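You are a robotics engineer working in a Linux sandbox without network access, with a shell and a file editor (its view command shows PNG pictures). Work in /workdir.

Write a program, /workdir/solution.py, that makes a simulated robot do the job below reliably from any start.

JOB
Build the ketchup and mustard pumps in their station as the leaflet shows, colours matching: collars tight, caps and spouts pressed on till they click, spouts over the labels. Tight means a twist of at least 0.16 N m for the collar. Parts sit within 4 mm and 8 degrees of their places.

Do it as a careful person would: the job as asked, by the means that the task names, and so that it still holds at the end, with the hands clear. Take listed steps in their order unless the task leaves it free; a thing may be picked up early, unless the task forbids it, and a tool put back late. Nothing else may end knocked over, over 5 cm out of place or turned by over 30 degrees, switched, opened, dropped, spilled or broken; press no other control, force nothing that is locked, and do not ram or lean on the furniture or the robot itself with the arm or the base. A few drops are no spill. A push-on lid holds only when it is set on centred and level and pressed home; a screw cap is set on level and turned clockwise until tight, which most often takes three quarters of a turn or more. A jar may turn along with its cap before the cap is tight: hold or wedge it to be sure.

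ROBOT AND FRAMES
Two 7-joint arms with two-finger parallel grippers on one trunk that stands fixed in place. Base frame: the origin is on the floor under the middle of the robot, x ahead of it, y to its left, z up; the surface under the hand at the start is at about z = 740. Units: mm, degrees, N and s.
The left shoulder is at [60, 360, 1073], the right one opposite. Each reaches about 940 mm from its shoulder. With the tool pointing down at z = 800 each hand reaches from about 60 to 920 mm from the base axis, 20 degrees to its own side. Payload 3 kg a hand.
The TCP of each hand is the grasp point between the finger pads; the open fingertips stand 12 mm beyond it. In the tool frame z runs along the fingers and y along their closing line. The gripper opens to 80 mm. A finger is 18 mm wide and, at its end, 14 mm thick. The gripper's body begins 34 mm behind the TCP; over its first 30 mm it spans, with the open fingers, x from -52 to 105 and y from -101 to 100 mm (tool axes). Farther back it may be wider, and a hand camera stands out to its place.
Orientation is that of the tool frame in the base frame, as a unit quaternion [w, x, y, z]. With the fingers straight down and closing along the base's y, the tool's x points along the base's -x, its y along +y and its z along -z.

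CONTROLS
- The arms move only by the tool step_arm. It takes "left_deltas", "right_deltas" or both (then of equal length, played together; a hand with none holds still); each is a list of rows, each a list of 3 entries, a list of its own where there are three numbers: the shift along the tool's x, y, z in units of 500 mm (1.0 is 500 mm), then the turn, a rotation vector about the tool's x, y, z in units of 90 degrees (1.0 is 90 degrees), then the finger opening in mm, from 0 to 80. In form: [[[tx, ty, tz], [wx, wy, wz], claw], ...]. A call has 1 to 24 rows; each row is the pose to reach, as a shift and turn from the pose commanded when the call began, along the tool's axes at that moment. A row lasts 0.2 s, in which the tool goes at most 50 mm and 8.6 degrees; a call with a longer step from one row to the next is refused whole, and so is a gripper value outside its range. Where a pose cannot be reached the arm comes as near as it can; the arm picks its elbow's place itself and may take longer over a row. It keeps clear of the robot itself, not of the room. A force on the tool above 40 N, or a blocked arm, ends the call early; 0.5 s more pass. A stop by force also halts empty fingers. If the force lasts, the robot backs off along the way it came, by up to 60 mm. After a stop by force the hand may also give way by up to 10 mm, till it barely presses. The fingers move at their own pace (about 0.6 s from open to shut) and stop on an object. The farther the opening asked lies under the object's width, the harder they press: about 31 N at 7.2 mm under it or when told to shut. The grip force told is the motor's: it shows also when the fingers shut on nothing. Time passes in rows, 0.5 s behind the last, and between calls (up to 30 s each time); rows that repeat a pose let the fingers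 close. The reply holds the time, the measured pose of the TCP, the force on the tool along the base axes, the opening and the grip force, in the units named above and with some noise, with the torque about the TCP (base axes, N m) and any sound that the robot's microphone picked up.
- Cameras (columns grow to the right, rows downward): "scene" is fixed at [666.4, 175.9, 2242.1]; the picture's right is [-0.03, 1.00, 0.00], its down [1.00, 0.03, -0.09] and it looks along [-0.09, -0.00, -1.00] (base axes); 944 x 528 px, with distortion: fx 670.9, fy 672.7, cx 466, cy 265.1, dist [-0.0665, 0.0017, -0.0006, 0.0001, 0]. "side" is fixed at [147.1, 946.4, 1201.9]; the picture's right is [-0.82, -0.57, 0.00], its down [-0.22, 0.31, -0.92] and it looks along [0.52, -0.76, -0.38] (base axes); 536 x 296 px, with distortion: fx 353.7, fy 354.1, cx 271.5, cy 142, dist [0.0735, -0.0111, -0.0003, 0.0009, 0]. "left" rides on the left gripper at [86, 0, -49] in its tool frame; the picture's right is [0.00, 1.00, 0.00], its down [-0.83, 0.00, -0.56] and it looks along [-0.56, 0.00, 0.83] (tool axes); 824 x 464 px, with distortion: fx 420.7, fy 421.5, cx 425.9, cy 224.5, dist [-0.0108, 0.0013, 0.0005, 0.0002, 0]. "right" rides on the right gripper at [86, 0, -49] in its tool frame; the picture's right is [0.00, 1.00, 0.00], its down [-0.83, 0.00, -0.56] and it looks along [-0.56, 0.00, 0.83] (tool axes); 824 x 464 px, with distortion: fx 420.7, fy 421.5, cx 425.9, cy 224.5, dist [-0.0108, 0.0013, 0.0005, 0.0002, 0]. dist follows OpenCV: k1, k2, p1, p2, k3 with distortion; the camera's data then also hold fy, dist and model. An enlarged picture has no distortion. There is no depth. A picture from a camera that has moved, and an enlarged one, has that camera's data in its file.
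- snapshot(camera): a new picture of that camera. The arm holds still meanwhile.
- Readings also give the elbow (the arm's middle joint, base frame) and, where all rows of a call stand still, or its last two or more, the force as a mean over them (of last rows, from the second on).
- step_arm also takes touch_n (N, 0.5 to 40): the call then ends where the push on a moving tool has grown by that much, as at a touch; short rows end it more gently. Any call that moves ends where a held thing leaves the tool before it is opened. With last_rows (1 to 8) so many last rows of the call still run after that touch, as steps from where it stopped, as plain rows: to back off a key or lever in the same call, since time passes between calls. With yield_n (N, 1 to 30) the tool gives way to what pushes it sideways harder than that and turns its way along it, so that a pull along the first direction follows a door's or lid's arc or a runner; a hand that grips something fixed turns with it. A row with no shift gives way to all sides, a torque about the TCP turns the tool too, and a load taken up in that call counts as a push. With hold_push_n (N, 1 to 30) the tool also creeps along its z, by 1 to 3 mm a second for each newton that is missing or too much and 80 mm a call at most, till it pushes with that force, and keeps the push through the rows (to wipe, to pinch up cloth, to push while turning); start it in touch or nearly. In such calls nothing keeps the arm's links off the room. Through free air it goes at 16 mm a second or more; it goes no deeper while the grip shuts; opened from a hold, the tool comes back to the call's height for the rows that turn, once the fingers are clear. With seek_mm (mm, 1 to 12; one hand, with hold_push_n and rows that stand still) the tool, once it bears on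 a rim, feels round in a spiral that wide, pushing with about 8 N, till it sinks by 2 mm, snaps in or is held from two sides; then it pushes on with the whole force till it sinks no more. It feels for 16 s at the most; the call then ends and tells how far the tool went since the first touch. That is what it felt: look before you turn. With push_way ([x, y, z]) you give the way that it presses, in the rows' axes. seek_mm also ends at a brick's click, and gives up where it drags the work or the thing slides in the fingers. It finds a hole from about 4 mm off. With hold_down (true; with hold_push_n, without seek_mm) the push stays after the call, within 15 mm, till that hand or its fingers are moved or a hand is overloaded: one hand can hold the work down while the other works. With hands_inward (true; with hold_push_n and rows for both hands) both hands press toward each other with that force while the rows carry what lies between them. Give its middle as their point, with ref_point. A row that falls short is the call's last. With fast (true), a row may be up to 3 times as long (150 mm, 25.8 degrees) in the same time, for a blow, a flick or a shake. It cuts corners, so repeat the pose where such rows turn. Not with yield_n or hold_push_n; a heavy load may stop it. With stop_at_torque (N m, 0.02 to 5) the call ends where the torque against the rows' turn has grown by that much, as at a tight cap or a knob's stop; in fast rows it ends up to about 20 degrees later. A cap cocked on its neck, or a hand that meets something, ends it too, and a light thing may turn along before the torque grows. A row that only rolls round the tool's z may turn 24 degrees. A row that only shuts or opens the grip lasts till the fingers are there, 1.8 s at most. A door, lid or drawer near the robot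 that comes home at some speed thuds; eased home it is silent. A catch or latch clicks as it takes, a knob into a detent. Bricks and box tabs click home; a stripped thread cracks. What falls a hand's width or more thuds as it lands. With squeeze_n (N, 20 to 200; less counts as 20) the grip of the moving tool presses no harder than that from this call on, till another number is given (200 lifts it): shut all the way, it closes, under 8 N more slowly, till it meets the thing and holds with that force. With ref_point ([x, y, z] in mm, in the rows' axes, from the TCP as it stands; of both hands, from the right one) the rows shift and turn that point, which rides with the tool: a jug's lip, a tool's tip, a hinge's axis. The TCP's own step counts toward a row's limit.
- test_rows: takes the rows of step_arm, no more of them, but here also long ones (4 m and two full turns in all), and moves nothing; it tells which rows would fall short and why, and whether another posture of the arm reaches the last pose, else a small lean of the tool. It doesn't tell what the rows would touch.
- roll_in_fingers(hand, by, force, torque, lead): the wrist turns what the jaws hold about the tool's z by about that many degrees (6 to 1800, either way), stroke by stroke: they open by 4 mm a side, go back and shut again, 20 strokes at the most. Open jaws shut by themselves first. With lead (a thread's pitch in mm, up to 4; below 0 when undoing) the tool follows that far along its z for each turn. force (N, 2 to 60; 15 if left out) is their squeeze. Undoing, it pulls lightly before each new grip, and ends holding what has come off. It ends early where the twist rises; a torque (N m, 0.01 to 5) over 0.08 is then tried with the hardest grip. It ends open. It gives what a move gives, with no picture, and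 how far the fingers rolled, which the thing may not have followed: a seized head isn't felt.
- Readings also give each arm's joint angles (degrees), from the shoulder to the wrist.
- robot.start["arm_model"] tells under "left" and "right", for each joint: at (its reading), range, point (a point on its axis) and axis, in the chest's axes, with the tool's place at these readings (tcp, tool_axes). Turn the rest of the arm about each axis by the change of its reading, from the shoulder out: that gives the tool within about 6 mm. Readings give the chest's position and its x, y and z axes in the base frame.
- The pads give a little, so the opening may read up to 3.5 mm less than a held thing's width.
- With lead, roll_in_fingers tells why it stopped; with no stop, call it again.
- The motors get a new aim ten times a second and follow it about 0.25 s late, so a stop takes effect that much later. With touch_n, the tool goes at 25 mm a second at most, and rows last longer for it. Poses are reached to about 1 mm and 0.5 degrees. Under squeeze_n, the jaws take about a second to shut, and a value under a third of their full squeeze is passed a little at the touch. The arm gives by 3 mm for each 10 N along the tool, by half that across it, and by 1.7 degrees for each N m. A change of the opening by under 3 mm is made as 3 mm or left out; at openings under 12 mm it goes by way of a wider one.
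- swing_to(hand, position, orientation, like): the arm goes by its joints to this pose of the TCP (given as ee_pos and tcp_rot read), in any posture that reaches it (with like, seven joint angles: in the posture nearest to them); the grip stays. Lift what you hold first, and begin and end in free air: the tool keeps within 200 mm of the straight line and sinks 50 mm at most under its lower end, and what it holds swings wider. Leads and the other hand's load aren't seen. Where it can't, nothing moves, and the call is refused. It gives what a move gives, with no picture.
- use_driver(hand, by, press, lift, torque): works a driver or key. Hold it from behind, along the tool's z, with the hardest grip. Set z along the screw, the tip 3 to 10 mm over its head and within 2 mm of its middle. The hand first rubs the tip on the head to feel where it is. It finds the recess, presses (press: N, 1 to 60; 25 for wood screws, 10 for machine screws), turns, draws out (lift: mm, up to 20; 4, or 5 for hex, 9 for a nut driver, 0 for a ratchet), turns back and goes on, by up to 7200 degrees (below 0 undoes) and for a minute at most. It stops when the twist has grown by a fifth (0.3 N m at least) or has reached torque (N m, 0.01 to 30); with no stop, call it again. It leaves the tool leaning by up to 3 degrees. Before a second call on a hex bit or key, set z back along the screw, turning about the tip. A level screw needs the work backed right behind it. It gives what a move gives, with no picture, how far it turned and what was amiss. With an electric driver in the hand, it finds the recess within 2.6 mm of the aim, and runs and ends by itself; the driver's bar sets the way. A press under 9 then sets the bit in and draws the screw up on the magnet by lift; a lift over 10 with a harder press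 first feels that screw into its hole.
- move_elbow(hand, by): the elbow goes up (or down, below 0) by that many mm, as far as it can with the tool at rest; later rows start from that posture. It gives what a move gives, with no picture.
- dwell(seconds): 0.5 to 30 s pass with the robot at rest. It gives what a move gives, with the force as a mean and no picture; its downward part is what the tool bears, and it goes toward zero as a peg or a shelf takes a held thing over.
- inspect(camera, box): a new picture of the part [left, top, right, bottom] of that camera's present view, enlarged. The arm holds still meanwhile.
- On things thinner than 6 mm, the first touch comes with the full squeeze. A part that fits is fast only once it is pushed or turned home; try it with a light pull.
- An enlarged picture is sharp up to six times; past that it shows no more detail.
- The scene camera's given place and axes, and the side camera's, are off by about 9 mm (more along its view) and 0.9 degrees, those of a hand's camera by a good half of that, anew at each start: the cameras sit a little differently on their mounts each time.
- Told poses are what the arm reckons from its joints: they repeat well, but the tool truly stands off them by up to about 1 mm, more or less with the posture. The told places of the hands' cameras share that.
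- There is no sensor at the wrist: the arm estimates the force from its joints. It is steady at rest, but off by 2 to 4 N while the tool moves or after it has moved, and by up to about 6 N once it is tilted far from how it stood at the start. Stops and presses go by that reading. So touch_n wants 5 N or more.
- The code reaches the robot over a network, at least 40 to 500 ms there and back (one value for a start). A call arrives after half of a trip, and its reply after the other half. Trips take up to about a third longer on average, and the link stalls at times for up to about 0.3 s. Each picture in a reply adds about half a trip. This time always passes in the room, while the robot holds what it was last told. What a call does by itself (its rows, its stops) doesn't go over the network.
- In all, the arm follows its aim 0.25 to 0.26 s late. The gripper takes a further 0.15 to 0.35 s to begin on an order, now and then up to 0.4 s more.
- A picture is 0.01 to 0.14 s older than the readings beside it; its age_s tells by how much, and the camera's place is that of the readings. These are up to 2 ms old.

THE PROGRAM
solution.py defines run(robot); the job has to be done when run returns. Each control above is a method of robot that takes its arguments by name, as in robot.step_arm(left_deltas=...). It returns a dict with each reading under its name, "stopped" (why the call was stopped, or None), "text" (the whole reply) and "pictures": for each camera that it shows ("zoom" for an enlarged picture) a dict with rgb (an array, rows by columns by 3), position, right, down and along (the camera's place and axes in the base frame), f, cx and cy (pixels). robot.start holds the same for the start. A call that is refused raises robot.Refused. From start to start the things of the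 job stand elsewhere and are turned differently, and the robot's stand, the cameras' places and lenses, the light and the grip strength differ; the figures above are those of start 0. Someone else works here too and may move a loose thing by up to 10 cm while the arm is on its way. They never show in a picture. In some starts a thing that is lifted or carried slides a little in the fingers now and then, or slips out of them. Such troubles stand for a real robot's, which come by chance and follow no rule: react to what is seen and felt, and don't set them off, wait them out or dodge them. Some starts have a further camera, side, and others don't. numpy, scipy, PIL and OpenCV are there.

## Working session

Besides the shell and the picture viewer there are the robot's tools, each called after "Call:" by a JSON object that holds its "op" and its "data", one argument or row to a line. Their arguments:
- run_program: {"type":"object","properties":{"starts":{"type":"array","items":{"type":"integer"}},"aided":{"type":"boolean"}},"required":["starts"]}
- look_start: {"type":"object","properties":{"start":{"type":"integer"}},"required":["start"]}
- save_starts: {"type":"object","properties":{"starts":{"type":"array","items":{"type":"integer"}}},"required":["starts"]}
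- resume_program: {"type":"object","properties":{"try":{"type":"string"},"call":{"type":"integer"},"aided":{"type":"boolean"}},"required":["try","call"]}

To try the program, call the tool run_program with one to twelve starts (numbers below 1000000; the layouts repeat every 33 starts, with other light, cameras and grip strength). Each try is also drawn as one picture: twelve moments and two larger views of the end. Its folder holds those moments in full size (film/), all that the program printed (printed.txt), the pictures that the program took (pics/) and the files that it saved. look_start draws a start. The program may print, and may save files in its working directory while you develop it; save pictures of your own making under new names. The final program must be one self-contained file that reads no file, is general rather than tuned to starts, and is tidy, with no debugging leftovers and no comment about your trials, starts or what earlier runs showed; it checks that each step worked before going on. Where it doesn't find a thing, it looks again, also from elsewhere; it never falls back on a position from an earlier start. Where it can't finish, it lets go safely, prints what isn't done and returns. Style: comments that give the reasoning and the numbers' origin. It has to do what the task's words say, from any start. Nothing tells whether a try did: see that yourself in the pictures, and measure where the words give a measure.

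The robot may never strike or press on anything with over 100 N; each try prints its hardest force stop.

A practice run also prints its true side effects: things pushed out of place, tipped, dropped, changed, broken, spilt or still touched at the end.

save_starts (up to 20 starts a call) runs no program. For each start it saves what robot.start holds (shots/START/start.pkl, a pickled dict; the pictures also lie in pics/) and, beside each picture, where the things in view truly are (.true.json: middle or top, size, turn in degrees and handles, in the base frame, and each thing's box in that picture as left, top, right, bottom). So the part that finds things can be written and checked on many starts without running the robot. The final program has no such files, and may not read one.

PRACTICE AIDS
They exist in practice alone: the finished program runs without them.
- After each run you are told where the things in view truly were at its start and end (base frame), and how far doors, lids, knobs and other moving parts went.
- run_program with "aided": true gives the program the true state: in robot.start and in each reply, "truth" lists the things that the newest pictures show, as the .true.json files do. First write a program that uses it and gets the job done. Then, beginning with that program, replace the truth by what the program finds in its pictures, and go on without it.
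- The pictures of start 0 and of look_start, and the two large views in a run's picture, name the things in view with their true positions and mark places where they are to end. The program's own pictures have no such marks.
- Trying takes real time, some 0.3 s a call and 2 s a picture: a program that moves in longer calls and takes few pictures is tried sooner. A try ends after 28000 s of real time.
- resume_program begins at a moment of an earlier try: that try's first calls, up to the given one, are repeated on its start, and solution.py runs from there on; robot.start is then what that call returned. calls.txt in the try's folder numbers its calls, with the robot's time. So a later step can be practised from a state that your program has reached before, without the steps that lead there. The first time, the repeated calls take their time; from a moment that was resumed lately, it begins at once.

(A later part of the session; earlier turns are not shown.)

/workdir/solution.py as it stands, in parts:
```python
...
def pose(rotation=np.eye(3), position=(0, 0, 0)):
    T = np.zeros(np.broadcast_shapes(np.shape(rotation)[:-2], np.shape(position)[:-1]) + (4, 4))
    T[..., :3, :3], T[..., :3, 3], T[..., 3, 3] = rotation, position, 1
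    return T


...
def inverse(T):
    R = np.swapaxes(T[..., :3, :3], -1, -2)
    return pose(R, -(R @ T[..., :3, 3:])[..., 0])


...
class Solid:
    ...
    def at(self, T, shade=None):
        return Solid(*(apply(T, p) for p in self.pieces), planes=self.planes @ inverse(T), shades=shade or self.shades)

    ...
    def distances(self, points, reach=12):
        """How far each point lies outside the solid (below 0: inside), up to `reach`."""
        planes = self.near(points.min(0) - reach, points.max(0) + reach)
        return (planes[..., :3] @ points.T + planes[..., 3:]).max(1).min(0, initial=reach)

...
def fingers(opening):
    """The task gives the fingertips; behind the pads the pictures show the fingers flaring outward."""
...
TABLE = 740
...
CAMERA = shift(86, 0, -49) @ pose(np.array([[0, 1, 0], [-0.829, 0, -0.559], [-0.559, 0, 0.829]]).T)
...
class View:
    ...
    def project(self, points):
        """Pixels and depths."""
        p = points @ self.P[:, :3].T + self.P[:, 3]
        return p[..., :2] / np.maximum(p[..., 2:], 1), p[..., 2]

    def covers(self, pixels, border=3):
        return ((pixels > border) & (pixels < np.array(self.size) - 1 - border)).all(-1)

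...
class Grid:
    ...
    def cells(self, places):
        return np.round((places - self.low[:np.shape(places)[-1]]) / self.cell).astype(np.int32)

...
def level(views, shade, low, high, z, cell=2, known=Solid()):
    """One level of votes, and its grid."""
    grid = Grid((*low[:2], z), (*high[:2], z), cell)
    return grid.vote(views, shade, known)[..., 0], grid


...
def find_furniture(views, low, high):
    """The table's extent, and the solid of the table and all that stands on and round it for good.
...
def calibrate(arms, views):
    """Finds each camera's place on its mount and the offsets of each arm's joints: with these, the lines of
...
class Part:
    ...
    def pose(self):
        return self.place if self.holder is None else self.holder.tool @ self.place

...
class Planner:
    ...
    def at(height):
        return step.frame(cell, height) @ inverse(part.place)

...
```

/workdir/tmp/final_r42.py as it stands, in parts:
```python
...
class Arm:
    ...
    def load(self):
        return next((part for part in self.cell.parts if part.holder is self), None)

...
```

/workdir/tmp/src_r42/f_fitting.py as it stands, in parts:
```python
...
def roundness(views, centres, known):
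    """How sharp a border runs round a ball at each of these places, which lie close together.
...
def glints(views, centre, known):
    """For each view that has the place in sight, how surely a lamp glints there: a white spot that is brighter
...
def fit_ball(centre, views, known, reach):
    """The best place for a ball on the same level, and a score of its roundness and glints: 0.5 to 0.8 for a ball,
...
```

Call:
{"op": "run_program", "data": {
  "starts": [255,204,229,230]
}}

```text
start 255: the program ran to its end; ended at 1595 s after 817 calls; force stops 0; side effects: none; picture: runs/042_start255/film.png
truly, at the start (base frame, mm): sauce station middle [704.0, 162.0, 787.0], turned -88.0 degrees; pump body middle [770.0, 495.0, 807.0], turned -90.0 degrees; valve ball middle [560.0, 244.0, 747.0], turned 77.0 degrees; valve ball middle [686.0, 562.0, 755.0], turned -45.0 degrees; spring middle [808.0, 108.0, 775.0], turned 148.0 degrees; plunger middle [717.0, 329.0, 785.0], turned 40.0 degrees; pump body middle [770.0, -195.0, 807.0], turned -90.0 degrees; valve ball middle [600.0, 263.0, 747.0], turned 79.0 degrees; valve ball middle [877.0, -112.0, 747.0], turned -143.0 degrees; spring middle [593.0, 85.0, 775.0], turned -167.0 degrees; plunger middle [591.0, 180.0, 777.0], turned 0.0 degrees; collar middle [519.0, 402.0, 749.0], turned -113.0 degrees; plunger cap middle [935.0, 474.0, 751.0], turned 69.0 degrees; spout middle [837.0, 373.0, 757.0], turned 20.0 degrees; collar middle [608.0, -316.0, 749.0], turned 127.0 degrees; plunger cap middle [554.0, 24.0, 751.0], turned 179.0 degrees
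truly, at the end (base frame, mm): sauce station middle [704.0, 161.0, 787.0], turned -87.0 degrees; pump body middle [702.0, 226.0, 806.0], turned -87.0 degrees; valve ball middle [724.0, 95.0, 763.0], turned -87.0 degrees; valve ball middle [718.0, 227.0, 763.0], turned -176.0 degrees; plunger middle [718.0, 227.0, 869.0], turned 99.0 degrees; pump body middle [708.0, 94.0, 806.0], turned -87.0 degrees; valve ball middle [668.0, 225.0, 847.0], turned 124.0 degrees; spring middle [726.0, 94.0, 796.0], turned -169.0 degrees; plunger middle [724.0, 96.0, 869.0], turned 7.0 degrees; collar middle [718.0, 227.0, 853.0], turned -102.0 degrees; plunger cap middle [718.0, 227.0, 906.0], turned -28.0 degrees; spout middle [643.0, 224.0, 870.0], turned -88.0 degrees; collar middle [724.0, 95.0, 853.0], turned 59.0 degrees; plunger cap middle [724.0, 96.0, 906.0], turned -180.0 degrees; spout middle [649.0, 92.0, 870.0], turned -88.0 degrees
red pump's barrel ball: the right hand got no hold of the steel ball
yellow pump's collar: the yellow collar isn't where it was
yellow pump's spout: the yellow spout slipped out of the right hand
Both pumps are built.

start 204: the program ran to its end; ended at 2257 s after 1104 calls; force stops 0; side effects: none; picture: runs/042_start204/film.png
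truly, at the start (base frame, mm): sauce station middle [668.0, 136.0, 787.0], turned -91.0 degrees; pump body middle [682.0, 499.0, 807.0], turned -91.0 degrees; valve ball middle [706.0, 641.0, 747.0], turned -81.0 degrees; valve ball middle [649.0, 577.0, 747.0], turned -92.0 degrees; spring middle [537.0, 159.0, 775.0], turned 80.0 degrees; plunger middle [574.0, 465.0, 785.0], turned -147.0 degrees; pump body middle [720.0, -195.0, 807.0], turned -90.0 degrees; valve ball middle [467.0, -222.0, 747.0], turned -169.0 degrees; valve ball middle [544.0, 2.0, 747.0], turned 146.0 degrees; spring middle [809.0, 69.0, 775.0], turned -53.0 degrees; plunger middle [527.0, -167.0, 785.0], turned -145.0 degrees; collar middle [816.0, 305.0, 749.0], turned 4.0 degrees; plunger cap middle [564.0, 340.0, 759.0], turned 152.0 degrees; spout middle [526.0, 551.0, 760.0], turned 150.0 degrees; collar middle [505.0, -290.0, 749.0], turned -26.0 degrees; plunger cap middle [810.0, 9.0, 751.0], turned -55.0 degrees
truly, at the end (base frame, mm): sauce station middle [668.0, 136.0, 787.0], turned -91.0 degrees; pump body middle [671.0, 202.0, 806.0], turned -91.0 degrees; valve ball middle [687.0, 202.0, 763.0], turned 131.0 degrees; valve ball middle [684.0, 70.0, 763.0], turned -63.0 degrees; spring middle [687.0, 201.0, 796.0], turned 80.0 degrees; plunger middle [687.0, 201.0, 869.0], turned -162.0 degrees; pump body middle [668.0, 70.0, 806.0], turned -91.0 degrees; valve ball middle [467.0, -222.0, 747.0], turned -169.0 degrees; valve ball middle [637.0, 203.0, 847.0], turned -79.0 degrees; spring middle [685.0, 70.0, 796.0], turned 143.0 degrees; plunger middle [684.0, 70.0, 869.0], turned -98.0 degrees; collar middle [687.0, 202.0, 853.0], turned 9.0 degrees; plunger cap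 middle [687.0, 201.0, 906.0], turned 75.0 degrees; spout middle [526.0, 551.0, 760.0], turned 150.0 degrees; collar middle [684.0, 70.0, 853.0], turned -80.0 degrees; plunger cap middle [684.0, 70.0, 906.0], turned 86.0 degrees
red pump's outlet ball: the left hand got no hold of the steel ball
red pump's outlet ball: the steel ball is nowhere to be seen
yellow pump's outlet ball: the steel ball is nowhere to be seen
yellow pump's outlet ball: the steel ball is nowhere to be seen
yellow pump's outlet ball: the steel ball is nowhere to be seen
yellow pump's outlet ball: the steel ball is nowhere to be seen
yellow pump's outlet ball: the steel ball is nowhere to be seen
yellow pump's outlet ball: the steel ball is nowhere to be seen
Not done: yellow pump's outlet ball, red pump's spout, yellow pump's spout

start 229: the program ran to its end; ended at 1458 s after 697 calls; force stops 0; side effects: none; picture: runs/042_start229/film.png
truly, at the start (base frame, mm): sauce station middle [650.0, 111.0, 787.0], turned -99.0 degrees; pump body middle [834.0, 503.0, 777.0], turned -143.0 degrees; valve ball middle [619.0, 462.0, 755.0], turned -73.0 degrees; valve ball middle [637.0, 267.0, 747.0], turned 151.0 degrees; spring middle [470.0, 345.0, 775.0], turned 174.0 degrees; plunger middle [834.0, 279.0, 777.0], turned -36.0 degrees; pump body middle [796.0, -274.0, 780.0], turned -60.0 degrees; valve ball middle [753.0, -137.0, 755.0], turned 82.0 degrees; valve ball middle [808.0, -107.0, 747.0], turned -99.0 degrees; spring middle [816.0, 87.0, 775.0], turned 175.0 degrees; plunger middle [766.0, 35.0, 777.0], turned -87.0 degrees; collar middle [777.0, 153.0, 749.0], turned -102.0 degrees; plunger cap middle [488.0, 218.0, 751.0], turned 167.0 degrees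; spout middle [601.0, 572.0, 752.0], turned -145.0 degrees; collar middle [775.0, -56.0, 749.0], turned -25.0 degrees; plunger cap middle [523.0, -32.0, 751.0], turned 37.0 degrees
truly, at the end (base frame, mm): sauce station middle [650.0, 111.0, 787.0], turned -99.0 degrees; pump body middle [661.0, 177.0, 806.0], turned -99.0 degrees; valve ball middle [677.0, 174.0, 763.0], turned -158.0 degrees; valve ball middle [607.0, 51.0, 847.0], turned -84.0 degrees; spring middle [678.0, 173.0, 796.0], turned 174.0 degrees; plunger middle [677.0, 174.0, 869.0], turned -27.0 degrees; pump body middle [641.0, 47.0, 806.0], turned -99.0 degrees; spring middle [658.0, 44.0, 796.0], turned 140.0 degrees; plunger middle [657.0, 44.0, 869.0], turned 127.0 degrees; collar middle [677.0, 174.0, 853.0], turned -100.0 degrees; plunger cap middle [677.0, 174.0, 906.0], turned 176.0 degrees; spout middle [603.0, 187.0, 870.0], turned -100.0 degrees; collar middle [657.0, 44.0, 853.0], turned -33.0 degrees; plunger cap middle [657.0, 44.0, 906.0], turned 52.0 degrees; spout middle [582.0, 56.0, 870.0], turned -99.0 degrees
red pump's collar: the red collar didn't go in
red pump's collar: the red collar didn't go in
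red pump's collar: the red collar has to be taken anew
red pump's outlet ball: the left hand got no hold of the steel ball
Both pumps are built.

start 230: the program ran to its end; ended at 1312 s after 626 calls; force stops 0; side effects: none; picture: runs/042_start230/film.png
truly, at the start (base frame, mm): sauce station middle [698.0, 115.0, 787.0], turned 50.0 degrees; pump body middle [720.0, 445.0, 807.0], turned -90.0 degrees; valve ball middle [558.0, 312.0, 755.0], turned 32.0 degrees; valve ball middle [454.0, 233.0, 747.0], turned 26.0 degrees; spring middle [878.0, 399.0, 775.0], turned -175.0 degrees; plunger middle [836.0, 345.0, 777.0], turned -104.0 degrees; pump body middle [720.0, -245.0, 807.0], turned -90.0 degrees; valve ball middle [815.0, -70.0, 747.0], turned 82.0 degrees; valve ball middle [457.0, 192.0, 747.0], turned -118.0 degrees; spring middle [581.0, -369.0, 775.0], turned 43.0 degrees; plunger middle [509.0, -256.0, 785.0], turned 109.0 degrees; collar middle [506.0, 455.0, 757.0], turned 133.0 degrees; plunger cap middle [709.0, 559.0, 751.0], turned 32.0 degrees; spout middle [550.0, 572.0, 752.0], turned -61.0 degrees; collar middle [506.0, 81.0, 749.0], turned -155.0 degrees; plunger cap middle [588.0, -156.0, 759.0], turned -43.0 degrees
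truly, at the end (base frame, mm): sauce station middle [699.0, 117.0, 787.0], turned 50.0 degrees; pump body middle [658.0, 66.0, 806.0], turned 50.0 degrees; valve ball middle [646.0, 76.0, 763.0], turned 91.0 degrees; valve ball middle [684.0, 44.0, 847.0], turned 32.0 degrees; spring middle [646.0, 77.0, 796.0], turned 170.0 degrees; plunger middle [646.0, 76.0, 869.0], turned -93.0 degrees; pump body middle [742.0, 167.0, 806.0], turned 50.0 degrees; valve ball middle [767.0, 145.0, 847.0], turned -127.0 degrees; spring middle [729.0, 178.0, 796.0], turned -25.0 degrees; plunger middle [730.0, 178.0, 869.0], turned 108.0 degrees; collar middle [646.0, 76.0, 853.0], turned 134.0 degrees; plunger cap middle [646.0, 76.0, 906.0], turned -28.0 degrees; spout middle [703.0, 28.0, 870.0], turned 50.0 degrees; collar middle [729.0, 177.0, 853.0], turned 172.0 degrees; plunger cap middle [730.0, 178.0, 906.0], turned -52.0 degrees; spout middle [788.0, 129.0, 870.0], turned 51.0 degrees
red pump's cap: the red cap slipped out of the left hand
Both pumps are built.
```

```bash
cd /workdir; sed -n '/^def glints/,/^def find_parts/p' src/g_finding.py | head -120; grep -n "^def " src/g_finding.py src/e_views.py; python - <<'E'
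import json,glob,numpy as np,cv2
B=np.array([467,-222,747.]); tiles=[]
for f in sorted(glob.glob('/workdir/runs/042_start204/pics/*t.json'),key=lambda f:int(f.split('/')[-1].split('_')[0])):
    d=json.load(open(f)); q=B-np.array(d['position']); z=q@d['along']
    if z<50: continue
    u=d['cx']+d['f']*(q@d['right'])/z; v=d['cy']+d['f']*(q@d['down'])/z
    if 10<u<814 and 10<v<454:
        im=cv2.copyMakeBorder(cv2.imread(f[:-4]+'png'),40,40,40,40,0); t=cv2.resize(im[int(v):int(v)+80,int(u):int(u)+80],(200,200),interpolation=cv2.INTER_CUBIC)
        cv2.putText(t,f.split('/')[-1][:-5]+' %d'%z,(2,14),0,.45,(0,0,255)); tiles.append(t)
print(len(tiles)); tiles=tiles[:18]; tiles+=[tiles[0]*0]*(-len(tiles)%6)
cv2.imwrite('/workdir/tmp/m.png',np.vstack([np.hstack(tiles[i:i+6]) for i in range(0,len(tiles),6)]))
E
```

```text
src/g_finding.py:6:def match_drawing(layer, grid, points, signs, yaws):
src/g_finding.py:29:def frames(*rectangles):
src/g_finding.py:35:def level(views, shade, low, high, z, cell=2, known=Solid()):
src/g_finding.py:41:def find_station(views, low, high, least=0.28):
src/g_finding.py:63:def find_furniture(views, low, high):
src/g_finding.py:92:def guesses(kind, votes, grid, count):
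src/g_finding.py:128:def right_way_round(kind, shade, T, views, known):
src/g_finding.py:139:def at_rest(kind, shade, T, views, known):
src/g_finding.py:150:def has_room(kind, T, known):
src/g_finding.py:156:def find_parts(wanted, shade, views, grid, known):
src/g_finding.py:183:def distances_in_lots(solid, points):
src/g_finding.py:187:def find_balls(count, views, low, high, known):
src/e_views.py:8:def ramp(values, low, high):
src/e_views.py:80:def lookup(image, pixels):
104
```

View /workdir/tmp/m.png

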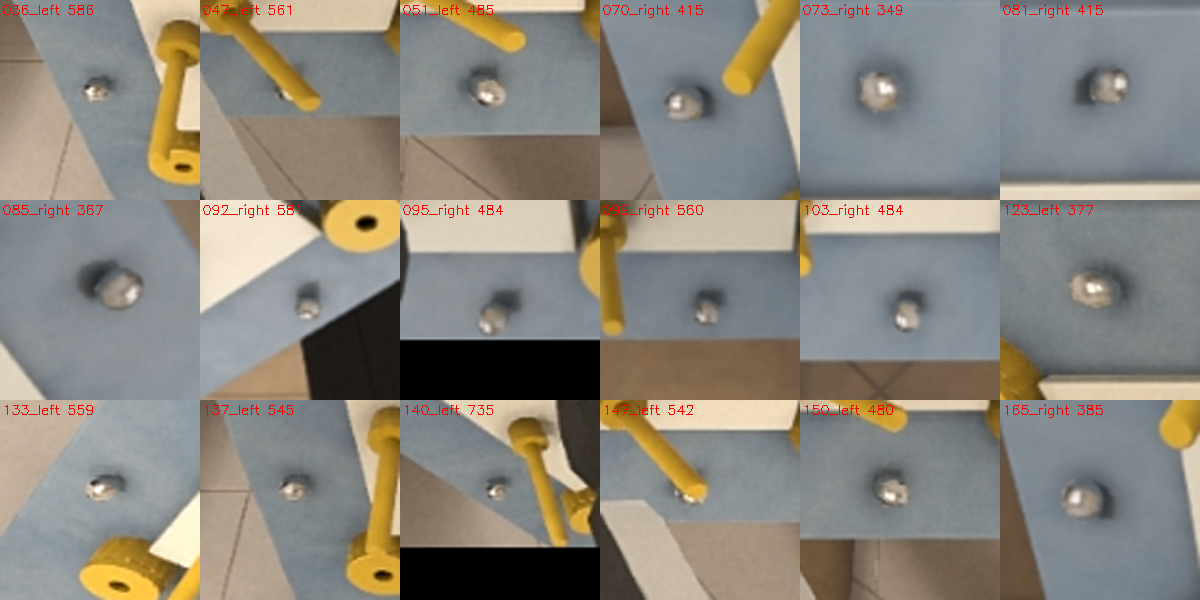

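```bash
cd /workdir; cat src/e_views.py | sed -n '1,70p'; sed -n '/^def find_furniture/,/^def find_station/p' src/g_finding.py | head -90
```

```text
# ----------------------------------------------------------------------------------------------
# Pictures. Only the hand cameras are used: they come close, and they can be calibrated.
# ----------------------------------------------------------------------------------------------

CAMERA = shift(86, 0, -49) @ pose(np.array([[0, 1, 0], [-0.829, 0, -0.559], [-0.559, 0, 0.829]]).T)


def ramp(values, low, high):
    return np.clip((values - low) / (high - low), 0, 1)


class View:
    def __init__(self, picture, arm, hands):
        self.K = np.array([[picture["f"], 0, picture["cx"]], [0, picture.get("fy", picture["f"]), picture["cy"]], [0, 0, 1]])
        rgb = np.ascontiguousarray(picture["rgb"])
        self.size = rgb.shape[1::-1]
        maps = cv2.initUndistortRectifyMap(self.K, np.array(picture.get("dist", np.zeros(5))), None, self.K, self.size, cv2.CV_32FC1)
        self.rgb = cv2.remap(rgb, *maps, cv2.INTER_CUBIC, borderMode=cv2.BORDER_REPLICATE)
        self.arm, self.posture, self.told_tool, self.hands, self.shades = arm, arm.posture, arm.told, hands, {}
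        told = pose(np.array([picture[axis] for axis in ("right", "down", "along")]).T, picture["position"])
        self.on_mount = inverse(arm.told @ CAMERA) @ told
        self.place()

    def place(self):
        """Sets the camera's pose by the arm's calibration."""
        self.tool = self.arm.chain.drift(self.posture, self.arm.offsets) @ self.told_tool
        self.pose = self.tool @ self.arm.camera @ self.on_mount
        self.eye, self.P = self.pose[:3, 3], self.K @ inverse(self.pose)[:3]

    def project(self, points):
        """Pixels and depths."""
        p = points @ self.P[:, :3].T + self.P[:, 3]
        return p[..., :2] / np.maximum(p[..., 2:], 1), p[..., 2]

    def covers(self, pixels, border=3):
        return ((pixels > border) & (pixels < np.array(self.size) - 1 - border)).all(-1)

    def blank(self, image, solid, rim):
        """A copy of the image with 0 where the solid shows, and that many pixels round it."""
        mask = np.zeros_like(image)
        for piece in solid.pieces:
            pixels, depths = self.project(piece.reshape(-1, 3))
            if depths.min() > 1:
                cv2.fillConvexPoly(mask, cv2.convexHull(pixels.astype(np.int32)), 1)
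        return image * (cv2.dilate(mask, np.ones((2 * rim + 1,) * 2)) == 0)

    def shade(self, name, place):
        """How surely each pixel shows red, yellow, the table's blue, dark, an edge, or steel near that place (1 to 255)."""
        per_mm = np.clip(round(2 * self.K[0, 0] / np.linalg.norm(place - self.eye)) / 2, 1, 6) if name == "steel" else 0
        if (name, per_mm) not in self.shades:
            r, g, b = cv2.split(cv2.GaussianBlur(self.rgb.astype(np.float32), (0, 0), 0.8))
            # Ratios hold in any light; the 12 grey levels quiet the grain in dark places.
            bright = np.maximum(np.maximum(r, g), b) + 12
            if name == "red":
                sure = ramp((r - np.maximum(g, b) - 0.9 * np.maximum(g - b, 0)) / bright, 0.04, 0.38)
            elif name == "yellow":
                sure = ramp((np.minimum(r, g) - b - 0.9 * np.maximum(r - g, 0)) / bright, 0.05, 0.27)
            elif name == "blue":
                sure = ramp((b - r) / bright, 0.0, 0.2)
            elif name == "dark":
                sure = ramp(-bright, -160, -20)
            elif name == "edge":
                slope = np.hypot(cv2.Sobel(g, -1, 1, 0), cv2.Sobel(g, -1, 0, 1)) / 8
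                sure = ramp(slope / (cv2.blur(g, (7, 7)) + 30), 0.012, 0.05)
            else:
                # Steel is a patch of fine glints, above the grain. Closing fills the gaps between a
                # spring's coils; opening then wipes out the thin lines that other things' edges leave.
                fine = np.abs(r - cv2.GaussianBlur(r, (0, 0), max(1.2, 0.6 * per_mm))) / (cv2.blur(r, (9, 9)) + 30)
                sure = ramp(fine - 3 * np.median(fine), 0.005, 0.025)
                # Where a soft lens blurs the glints, it still shows as a narrow grey patch on the table's blue.
def find_furniture(views, low, high):
    """The table's extent, and the solid of the table and all that stands on and round it for good.

    The racks and the leaflet stand out against the table's blue. A can and a pan take up its far
    corners, and there may be a wall behind any edge but the near one.
    """
    blue, grid = level(views, "blue", low, high, TABLE)
    labels = cv2.connectedComponents(cv2.morphologyEx((blue > 0.5).astype(np.uint8), cv2.MORPH_OPEN, np.ones((3, 3))))[1]
    top = grid.places(np.argwhere(np.isin(labels, np.flatnonzero(np.bincount(labels.flat) > 2000)[1:])))
    low, high = np.percentile(top, [0.2, 99.8], axis=0)

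    def footprint(z, length, width, x, y):
        blue, grid = level(views, "blue", (x[0], y[0]), (x[1], y[1]), z)
        drawing = frames(*(((-length / 2 - d, length / 2 + d), (-width / 2 - d, width / 2 + d), np.sign(d)) for d in (-40, -8, -2, 2, 8)))
        return match_drawing(blue, grid, *drawing, range(-45, 45, 3))[0]

    rack = [RACK_PLATE, *RACK_FITTINGS]
    furniture = LEAFLET.at(footprint(TABLE, 192, 420, (high[0] - 300, high[0]), (low[1], high[1])))
    for side, y in (1, (0, high[1])), (-1, (low[1], 50)):
        furniture += Solid(*(piece * [1, side, 1] for piece in rack)).at(footprint(RACK_TOP, 280, 240, (low[0], high[0] - 150), y))
    far = (high[0] - 190, high[0])
    return low, high, furniture + Solid(box((low[0] - 5, 2000), (-2000, 2000), (0, TABLE)),
                                        box(far, (low[1], low[1] + 200), (TABLE, TABLE + 160)),
                                        box(far, (high[1] - 235, high[1]), (TABLE, TABLE + 110)),
                                        box((high[0], 2000), (-2000, 2000), (0, 2000)),
                                        box((low[0], 2000), (-2000, low[1] - 10), (0, 2000)),
                                        box((low[0], 2000), (high[1] + 10, 2000), (0, TABLE + 200)))


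def guesses(kind, votes, grid, count):
    """Different poses in which the kind fills voted cells and has empty ones round it: the best upright
    one, then the best of any turn."""
    # The votes are compared with the part's own cells, both blurred so that a rough turn will do.
    own = Grid(kind.shown.low.min(0) - 12, kind.shown.high.max(0) + 12, grid.cell)
    places = own.places(np.argwhere(np.ones(own.shape)))
    ideal = gaussian_filter(ramp(-kind.shown.distances(places), -2, 2).reshape(own.shape), 1.2).ravel()
    chance = ideal * np.linalg.norm(places - kind.middle, axis=1) ** (3 if kind is BODY else 1.5)
    sample = np.random.default_rng(0).choice(len(places), 100, replace=False, p=chance / chance.sum())
    places, ideal = places[sample], ideal[sample, None].astype(np.float32)
    margin = 100 // grid.cell
    blurred = np.pad(gaussian_filter(ramp(votes, 0.55, 0.85), 1.2), margin)
    strides = np.array(blurred.strides) // blurred.itemsize
    cells = np.argwhere(votes > 0.65)
    crowding = gaussian_filter(votes * (votes > 0.65), (25 if kind is BODY else 3) / grid.cell, mode="constant")[tuple(cells.T)]
    cells = cells[np.argsort(-crowding)[:4000:4 if kind is BODY else 3]]
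    # Directions spread evenly over the sphere by the golden angle; the body's plate is alike on both sides.
    ups = 300 if kind is BODY else 100
    tilts = [np.eye(4)] + [turn(Z, 137.5 * k) @ turn(Y, np.degrees(np.arccos(1 - (2 * k + 1) / ups))) for k in range(ups)]
    turns = [tilt @ turn(Z, spin) @ shift(-kind.middle) for tilt in tilts[:ups // 2 if kind is BODY else None] for spin in kind.spins]
    starts, scores = (cells + margin) @ strides, []
    for R in turns:
        excess = blurred.ravel()[starts + (np.round(apply(R, places) / grid.cell).astype(int) @ strides)[:, None]] - ideal
        # Where few views meet, the votes are fatter than the part; too little weighs more than too much.
        scores.append(np.exp(-np.mean(np.maximum(0.3 * excess, -excess) ** 2, 0) / np.mean(ideal ** 2)))
    scores, chosen = np.array(scores), []
    tips = np.array([apply(R, [kind.middle + 30 * Z, kind.shown.pieces[-1].mean((0, 1))]) for R in turns])
    while len(chosen) < count and scores.any():
        among = scores if chosen else scores[:len(kind.spins)]
        r, c = np.unravel_index(np.argmax(among), among.shape)
        chosen.append(shift(grid.places(cells[c])) @ turns[r])
        close = np.linalg.norm(cells - cells[c], axis=1) * grid.cell < 20
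        scores[:, close] *= np.where(np.linalg.norm(tips - tips[r], axis=2).max(1) < 15, 0, 0.95)[:, None]
    return chosen


def right_way_round(kind, shade, T, views, known):
    """Of the poses that have nearly this outline, the one whose marks show best; and its share."""
    rivals = [fit(kind, shade, T @ other, views, leeway(30, 40), (6, 4, 3, 2), known) for other in (np.eye(4), *kind.alike)]

    def likelihood(T, share):
        # Parts lie upside down only after a fall.
        return share + (0.4 * marks_seen(kind, shade, T, views, known) + 0.03 * T[2, 2]) * bool(kind.alike) - (not has_room(kind, T, known))

    return max(rivals, key=lambda rival: likelihood(*rival))


def at_rest(kind, shade, T, views, known):
    """A spring's pose as it can rest on what is under it, and its share. The views tell little of its height."""
    for _ in range(2):
        T = rested(kind, T, 15)
        # What it overlaps by less than 2 mm is beside it, and so is what a lying one overlaps by 7 mm of its end.
        ends = apply(T, kind.solid.pieces[0].reshape(-1, 3) * [1, 1, 0.85 + 0.15 * abs(T[2, 2])])
        fall = next((mm for mm in range(-15, 200) if known.distances(ends - (mm + 2.5) * Z, 1).min() < -2), 0)
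        T, share = fit(kind, shade, up(T, -fall), views, leeway((30, 30, 0.2), (1, 1, 40) if abs(T[2, 2]) > 0.99 else 40), (6, 4, 3, 2), known)
    return T, share


def has_room(kind, T, known):
    """Whether the pose leaves all else in peace, within the errors of a far view."""
    cores = np.array([piece.mean((0, 1)) for piece in kind.solid.pieces])
```

```bash
cd /workdir; sed -n '/^def find_balls/,$p' src/g_finding.py; grep -n -A22 "^def glints\|^def fit_ball" src/f_fitting.py; sed -n '70,125p' src/e_views.py; sed -n 1,30p sv.py
```

```text
def find_balls(count, views, low, high, known):
    """Poses and scores of balls that rest on the table, a rack, the station or a pump's plate."""
    trials = []
    for floor in TABLE, RACK_TOP, STATION_TOP, STATION_TOP + 5:
        edges, grid = level(views, "edge", low, high, floor + 7, 2, known)
        blobs = cv2.GaussianBlur(edges, (0, 0), 2) - cv2.GaussianBlur(edges, (0, 0), 6)
        # A ball gives 0.25 or more. Beside a rack, it is only a bulge on the line that the plate's edge leaves.
        cells = np.argwhere(blobs > 0.17)
        centres = grid.places(np.c_[cells, np.zeros(len(cells))])
        blobs[tuple(cells[(distances_in_lots(known, centres) < 5) | (distances_in_lots(known, centres - 9 * Z) >= 0)].T)] = 0
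        peaks = (blobs == cv2.dilate(blobs, np.ones((5, 5))))[tuple(cells.T)] & (blobs[tuple(cells.T)] > 0)
        trials += [fit_ball(centre, views, known, 7) for centre in centres[peaks]]
    found = []
    for T, score in sorted(trials, key=lambda trial: -trial[1]):
        if len(found) < count and score > 0.44 and known.distances(T[None, :3, 3])[0] > 3:
            found.append((BALL, T, score))
            known += BALL.solid.at(T)
    return found
140:def glints(views, centre, known):
141-    """For each view that has the place in sight, how surely a lamp glints there: a white spot that is brighter
142-    than all on a ring of 3.5 mm round it. Edges, corners and tubes have none."""
143-    found = []
144-    for view in views:
145-        if in_sight(view, centre[None] + 4 * Z, known)[0]:
146-            ring = circle(np.zeros(3), centre - view.eye, 1)
147-            spots = centre + np.mgrid[-4.5:4.6:0.5, -4.5:4.6:0.5].reshape(2, -1).T @ ring[[0, 8]]
148-            white = lookup(view.rgb, view.project(spots[:, None] + np.vstack([np.zeros(3), 3.5 * ring]))[0]).min(-1)
149-            found.append(ramp(np.max((white[:, 0] - white[:, 1:].max(1)) / (white[:, 0] + 20)), 0.02, 0.15))
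150-    return found
151-
152-
153:def fit_ball(centre, views, known, reach):
154-    """The best place for a ball on the same level, and a score of its roundness and glints: 0.5 to 0.8 for a ball,
155-    and up to 0.4 for other bright things."""
156-    views = [view for view in views if view.covers(view.project(centre)[0])]
157-    for span in reach, reach / 6:
158-        centres = centre + np.mgrid[-1:1:17j, -1:1:17j, 0:1].reshape(3, -1).T * span
159-        scores = roundness(views, centres, known)
160-        centre = centres[np.argmax(scores)]
161-    seen = glints(views, centre, known)
162-    return shift(centre), np.sqrt(max(scores.max(), 0) * sum(seen) / (len(seen) + 1))
                # Where a soft lens blurs the glints, it still shows as a narrow grey patch on the table's blue.
                warmth = cv2.GaussianBlur((r - b) / bright, (0, 0), 0.7 * per_mm)
                warmer = cv2.morphologyEx(warmth, cv2.MORPH_TOPHAT, np.ones((int(35 * per_mm),) * 2))
                sure = np.maximum(sure, ramp(warmer - np.median(warmer), 0.05, 0.15) * ramp(-warmth, -0.35, -0.25))
                for operation, mm in (cv2.MORPH_CLOSE, 5), (cv2.MORPH_OPEN, 7):
                    sure = cv2.morphologyEx(sure, operation, cv2.getStructuringElement(cv2.MORPH_ELLIPSE, (int(mm * per_mm) | 1,) * 2))
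            self.shades[name, per_mm] = (1 + 254 * sure).astype(np.uint8)
        return self.shades[name, per_mm]


def lookup(image, pixels):
    return cv2.remap(image, pixels.astype(np.float32), None, cv2.INTER_LINEAR, borderMode=cv2.BORDER_REPLICATE).astype(np.float32)


class Grid:
    """Cells in a box over the table."""

    def __init__(self, low, high, cell):
        self.low, self.cell = np.array(low, float), cell
        self.shape = tuple(((np.array(high) - low) // cell).astype(int) + 1)

    def places(self, cells):
        return self.low[:np.shape(cells)[-1]] + self.cell * np.asarray(cells)

    def cells(self, places):
        return np.round((places - self.low[:np.shape(places)[-1]]) / self.cell).astype(np.int32)

    def layer(self, view, image, z, known):
        """The image as thrown on the level z; 0 where the view doesn't reach or something known is in the way."""
        H = view.P @ [[0, self.cell, self.low[0]], [self.cell, 0, self.low[1]], [0, 0, z], [0, 0, 1]]
        layer = cv2.warpPerspective(image, H, self.shape[1::-1], flags=cv2.INTER_NEAREST | cv2.WARP_INVERSE_MAP)
        layer[H[2, 0] * np.arange(self.shape[1]) + H[2, 1] * np.arange(self.shape[0])[:, None] < -H[2, 2]] = 0
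        for piece in (view.hands + known).pieces:
            corners = piece.reshape(-1, 3) - view.eye
            level = z - view.eye[2]
            if corners[:, 2].max() > level + 1:
                shadow = view.eye[:2] + corners[:, :2] * level / np.clip(corners[:, 2:], level, -5)
                cv2.fillConvexPoly(layer, cv2.convexHull(self.cells(shadow)[:, ::-1].copy()), 0)
        return layer

    def vote(self, views, shade, known=Solid()):
        """The shade's mean (0 to 1) in each cell over the views that see it; half of that if one view alone does.

        A known thing of the same shade tells nothing about the cells in front of it.
        """
        total, count = np.zeros(self.shape, np.uint16), np.zeros(self.shape, np.uint8)
        for view in views:
            below = view.eye + view.pose[:3, 2] * (view.eye[2] - TABLE) / max(-view.pose[2, 2], 0.5)
            image = view.blank(view.shade(shade, below), known.only(known.shades == shade), 2)
            for k in range(self.shape[2]):
                layer = self.layer(view, image, self.low[2] + k * self.cell, known)
                total[..., k] += layer
                count[..., k] += layer > 0
        return total / (np.float32(255) * np.maximum(count, 2))
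import mods,dev,numpy as np,cv2,pickle,time,sys
from mont import mont
import tl
G=mods.load(); globals().update({k:v for k,v in G.items() if not k.startswith('__')})
np.set_printoptions(precision=1,suppress=True,linewidth=170); cv2.setNumThreads(1)
def toolof(r,h): return pose(Rotation.from_quat(np.roll(r[h+'_tcp_rot'],-1)).as_matrix(),r[h+'_ee_pos'])
def folder(s):
    import glob; return [f for f in sorted(glob.glob(f'runs/*_start{s}')) if f.split('/')[1][:3] in SURVEYS][-1]
SURVEYS=['024','025']
def views(s,cal=True):
    rec=dev.records(folder(s)); cell=Cell(SimpleNamespace(start=rec[0][2])); out=[]; A={a.side:a for a in cell.arms}
    if cal:
        for a,c in zip(cell.arms,pickle.load(open(f'tmp/cal{s}.pkl','rb'))): a.camera,a.offsets=c
    for n,k,r in rec:
        if isinstance(r,str): continue
        if 'left_ee_pos' in r: cell.reading=r
        if n=='snapshot' and k['camera']!='scene':
            a=A[k['camera']]; out.append(View(dev.unpack(r)['pictures'][a.side],a,fingers(a.gap).at(a.tool)))
    return out
def bgr(v): return v.rgb[...,::-1].copy()
def ortho(v,z,x=(380,1100),y=(-760,860),res=2,img=None):
    H=v.P@np.array([[0,res,x[0]],[res,0,y[0]],[0,0,z],[0,0,1]])
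    return cv2.warpPerspective(bgr(v) if img is None else img,H,(int((y[1]-y[0])/res),int((x[1]-x[0])/res)),flags=cv2.INTER_LINEAR|cv2.WARP_INVERSE_MAP)
def overlay(v,kind,T,shade=None,size=110,zoom=2,known=Solid()):
    pts,_=outline(v,kind.shown.at(T),1.5); c=v.project(apply(T,kind.shown.skin(5).mean(0)))[0]
    ext=max(np.ptp(v.project(pts)[0],axis=0).max()*1.25,40) if len(pts) else 60; k=size*zoom/ext
    M=np.array([[k,0,size*zoom/2-k*c[0]],[0,k,size*zoom/2-k*c[1]]])
    src=bgr(v) if shade is None else cv2.cvtColor(v.shade(shade,T[:3,3]),cv2.COLOR_GRAY2BGR)
    im=cv2.warpAffine(src,M,(size*zoom,)*2,flags=cv2.INTER_CUBIC)
    if len(pts):
```

```bash
cd /workdir; cat > tmp/s66.py <<'E'
import sys,json,glob,time,numpy as np,cv2,importlib.util,pickle
from types import SimpleNamespace as NS
sp=importlib.util.spec_from_file_location('s',sys.argv[1]); m=importlib.util.module_from_spec(sp); sp.loader.exec_module(m); globals().update({k:v for k,v in vars(m).items() if not k.startswith('__')})
np.set_printoptions(precision=2,suppress=True,linewidth=170)
class A:
    def __init__(s,side): s.side=side; s.camera=CAMERA; s.offsets=np.zeros(7); s.posture=np.zeros(7); s.chain=NS(drift=lambda q,o:np.eye(4),twists=None)
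arms={s:A(s) for s in('left','right')}
def load(run,sel):
    fs=sorted([f for f in glob.glob(f'runs/{run}/pics/*t.json') if '/000_' not in f],key=lambda f:int(f.split('/')[-1].split('_')[0]))[sel]; out=[]
    for f in fs:
        d=json.load(open(f)); d['rgb']=cv2.imread(f[:-4]+'png')[...,::-1]; a=arms[f.split('_')[-1][:-5]]
        a.told=pose(np.array([d[k] for k in('right','down','along')]).T,d['position'])@inverse(CAMERA)
        out.append(View(d,a,fingers(80).at(a.told)))
    return out
V=load('042_start204',slice(0,26)); t=time.time()
try: calibrate(list(arms.values()),V)
except Exception as e: print('cal',repr(e))
low,high,room=find_furniture(V,(350,-850),(1250,900)); print(low,high,time.time()-t); high[0]=965
print(room.low.round()[:12],room.high.round()[:12])
for B in ([467,-222,747.],[544,2,747.],[706,641,747.],[649,577,747.]):
    B=np.array(B); edges,grid=level(V,'edge',low,high,747,2,room); blobs=cv2.GaussianBlur(edges,(0,0),2)-cv2.GaussianBlur(edges,(0,0),6); c=grid.cells(B[:2])
    T,s=fit_ball(B,V,room,7); vs=[v for v in V if v.covers(v.project(B)[0])]
    print(B,'blob',blobs[max(0,c[0]-3):c[0]+4,c[1]-3:c[1]+4].max(),'score',s,T[:3,3],'round',roundness(vs,T[None,:3,3],room),'glints',np.array(glints(vs,T[:3,3],room)),room.distances(np.array([B,B-9*Z])))
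E
timeout 100 python tmp/s66.py solution.py; grep -n -A16 "^def roundness" src/f_fitting.py
```

```text
[ 498. -502.] [1120.  796.] 6.771737098693848
[[ 880. -125.  740.]
 [ 466.  326.  740.]
 [ 629.  440.  748.]
 [ 632.  545.  748.]
 [ 494.  365.  748.]
 [ 554.  363.  748.]
 [ 626.  367.  748.]
 [ 685.  355.  748.]
 [ 556.  510.  748.]
 [ 506. -264.  740.]
 [ 665. -143.  748.]
 [ 665. -248.  748.]] [[1109.  314. 1025.]
 [ 754.  575.  748.]
 [ 741.  449.  837.]
 [ 744.  554.  837.]
 [ 511.  382.  752.]
 [ 571.  380.  752.]
 [ 639.  380.  764.]
 [ 719.  389.  758.]
 [ 578.  532.  760.]
 [ 786.  -24.  748.]
 [ 777. -138.  837.]
 [ 777. -243.  837.]]
[ 467. -222.  747.] blob 0.4271546 score 0.6417277729136311 [ 466.12 -221.56  747.  ] round [0.45] glints [1. 1. 1. 1. 1. 1. 1. 1. 1. 1.] [12. 12.]
[544.   2. 747.] blob 0.37632433 score 0.6451442000900036 [543.56   2.29 747.  ] round [0.49] glints [1. 1. 1. 0. 1. 1. 1. 1. 1. 1. 1. 1. 1.] [ 7. -2.]
[706. 641. 747.] blob 0.5121804 score 0.6474109014679225 [705.27 642.02 747.  ] round [0.56] glints [1. 1. 1.] [ 7. -2.]
[649. 577. 747.] blob 0.3874651 score 0.47861463121119663 [649.44 577.   747.  ] round [0.44] glints [0.12 1.   1.   1.   0.  ] [ 7. -2.]
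117:def roundness(views, centres, known):
118-    """How sharp a border runs round a ball at each of these places, which lie close together.
119-
120-    A polished ball has no shade of its own. On a rack its outline shows; on the table, the line on which it
121-    mirrors the horizon. Soft shadows change as much just outside such a line as across it.
122-    """
123-    scores, middle = [np.zeros(len(centres))], centres.mean(0)
124-    for view in views:
125-        sight = unit(view.eye - middle)
126-        for line in circle(np.zeros(3), sight, 7), 7 * unit(sight + circle(np.zeros(3), Z, 1)):
127-            clear = in_sight(view, middle + line, known)
128-            if clear.sum() > 20:
129-                step = max(0.6, np.linalg.norm(middle - view.eye) / view.K[0, 0]) * unit(line - line.mean(0))
130-                inner, outer, far = (lookup(view.rgb, view.project(centres[:, None] + (line + k * step)[clear])[0]) for k in (-1, 1, 3))
131-                contrast = np.abs(inner - outer).sum(-1) - np.abs(outer - far).sum(-1)
132-                scores.append(np.clip(contrast / (outer.sum(-1) + 60) / 0.15, -0.3, 1).mean(1))
133-    return np.sum(scores, 0) / max(len(scores) - 1, 2)
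```

```bash
cd /workdir; sed -i '/^for B in/,$d' tmp/s66.py; cp tmp/s66.py tmp/s67.py; cat >> tmp/s67.py <<'E'
ims=[]
for sel in (V,[v for v in V if v.arm.side=='left'],[v for v in V if v.arm.side=='right']):
    blue,grid=level(sel,'blue',(350,-850),(1250,900),TABLE); ims.append((blue*255).astype(np.uint8)[:330]); print(blue[30:90:3,grid.cells(np.array([0,100]))[1]], blue[30:90:3,grid.cells(np.array([0,-380]))[1]])
cv2.imwrite('tmp/m.png',np.vstack(ims))
E
timeout 100 python tmp/s67.py solution.py | tail -8; sed -n 35,40p src/g_finding.py; grep -n "\.low\b" src/[j-n]*.py | cut -c1-190
```

```text
 [ 719.  389.  758.]
 [ 578.  532.  760.]
 [ 786.  -24.  748.]
 [ 777. -138.  837.]
 [ 777. -243.  837.]]
[0.   0.   0.   0.   0.   0.12 0.42 0.39 0.36 0.28 0.27 0.25 0.26 0.28 0.34 0.38 0.44 0.4  0.31 0.19] [0.   0.   0.   0.   0.   0.27 0.51 0.58 0.57 0.53 0.51 0.49 0.44 0.43 0.49 0.51 0.53 0.53 0.49 0.46]
[0.   0.   0.   0.   0.   0.1  0.4  0.3  0.26 0.17 0.18 0.16 0.16 0.19 0.27 0.32 0.4  0.35 0.24 0.1 ] [0.   0.   0.   0.   0.   0.   0.14 0.16 0.17 0.16 0.14 0.13 0.12 0.11 0.13 0.16 0.14 0.15 0.26 0.13]
[0.   0.   0.   0.   0.   0.15 0.46 0.56 0.5  0.44 0.42 0.38 0.39 0.41 0.46 0.49 0.52 0.49 0.42 0.33] [0.   0.   0.   0.   0.   0.34 0.57 0.63 0.62 0.57 0.56 0.54 0.48 0.48 0.52 0.53 0.56 0.55 0.55 0.53]
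def level(views, shade, low, high, z, cell=2, known=Solid()):
    """One level of votes, and its grid."""
    grid = Grid((*low[:2], z), (*high[:2], z), cell)
    return grid.vote(views, shade, known)[..., 0], grid


src/j_cell.py:65:        self.low, self.high, self.reserved = None, None, Solid()
src/j_cell.py:76:        return min((points[:, :2] - self.low).min(), (self.high[1] - points[:, 1]).min())
src/j_cell.py:112:        self.low, self.high, self.room = find_furniture(views, (350, -850), (1250, 900))
src/j_cell.py:114:        self.station = self.home = find_station(views, self.low, self.high)
src/j_cell.py:116:            self.identify(views, self.low, self.high)
src/j_cell.py:204:            place = np.clip(place[:2], self.low, self.high)
src/j_cell.py:205:            yield self.views_round(place), np.maximum(place - reach, self.low), np.minimum(place + reach, self.high)
src/j_cell.py:206:        yield self.tour(), self.low, self.high
src/k_planning.py:73:    x, _, z = apply(inverse(tool), np.arange(grip.low, grip.high + 0.1)[:, None] * Z).T
src/k_planning.py:87:        for height in np.linspace(grip.low + 2.5, grip.high - 2.5, int(np.sqrt(grip.high - grip.low - 4))):
src/k_planning.py:126:    things = solid.only((solid.high - solid.low).max(1) < 600).skin(8)
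src/k_planning.py:130:        bounds = [(-180, 180), (-180, 180), (grip.low + 2.5, grip.high - 2.499), (-6, 6), (0, 8)]
src/k_planning.py:295:                    for x, y, azimuth in product(np.arange(cell.low[0] + 80, 850, 30), np.arange(cell.low[1] + 90, cell.high[1] - 90, 30), range(-135, 181, 45)))
```

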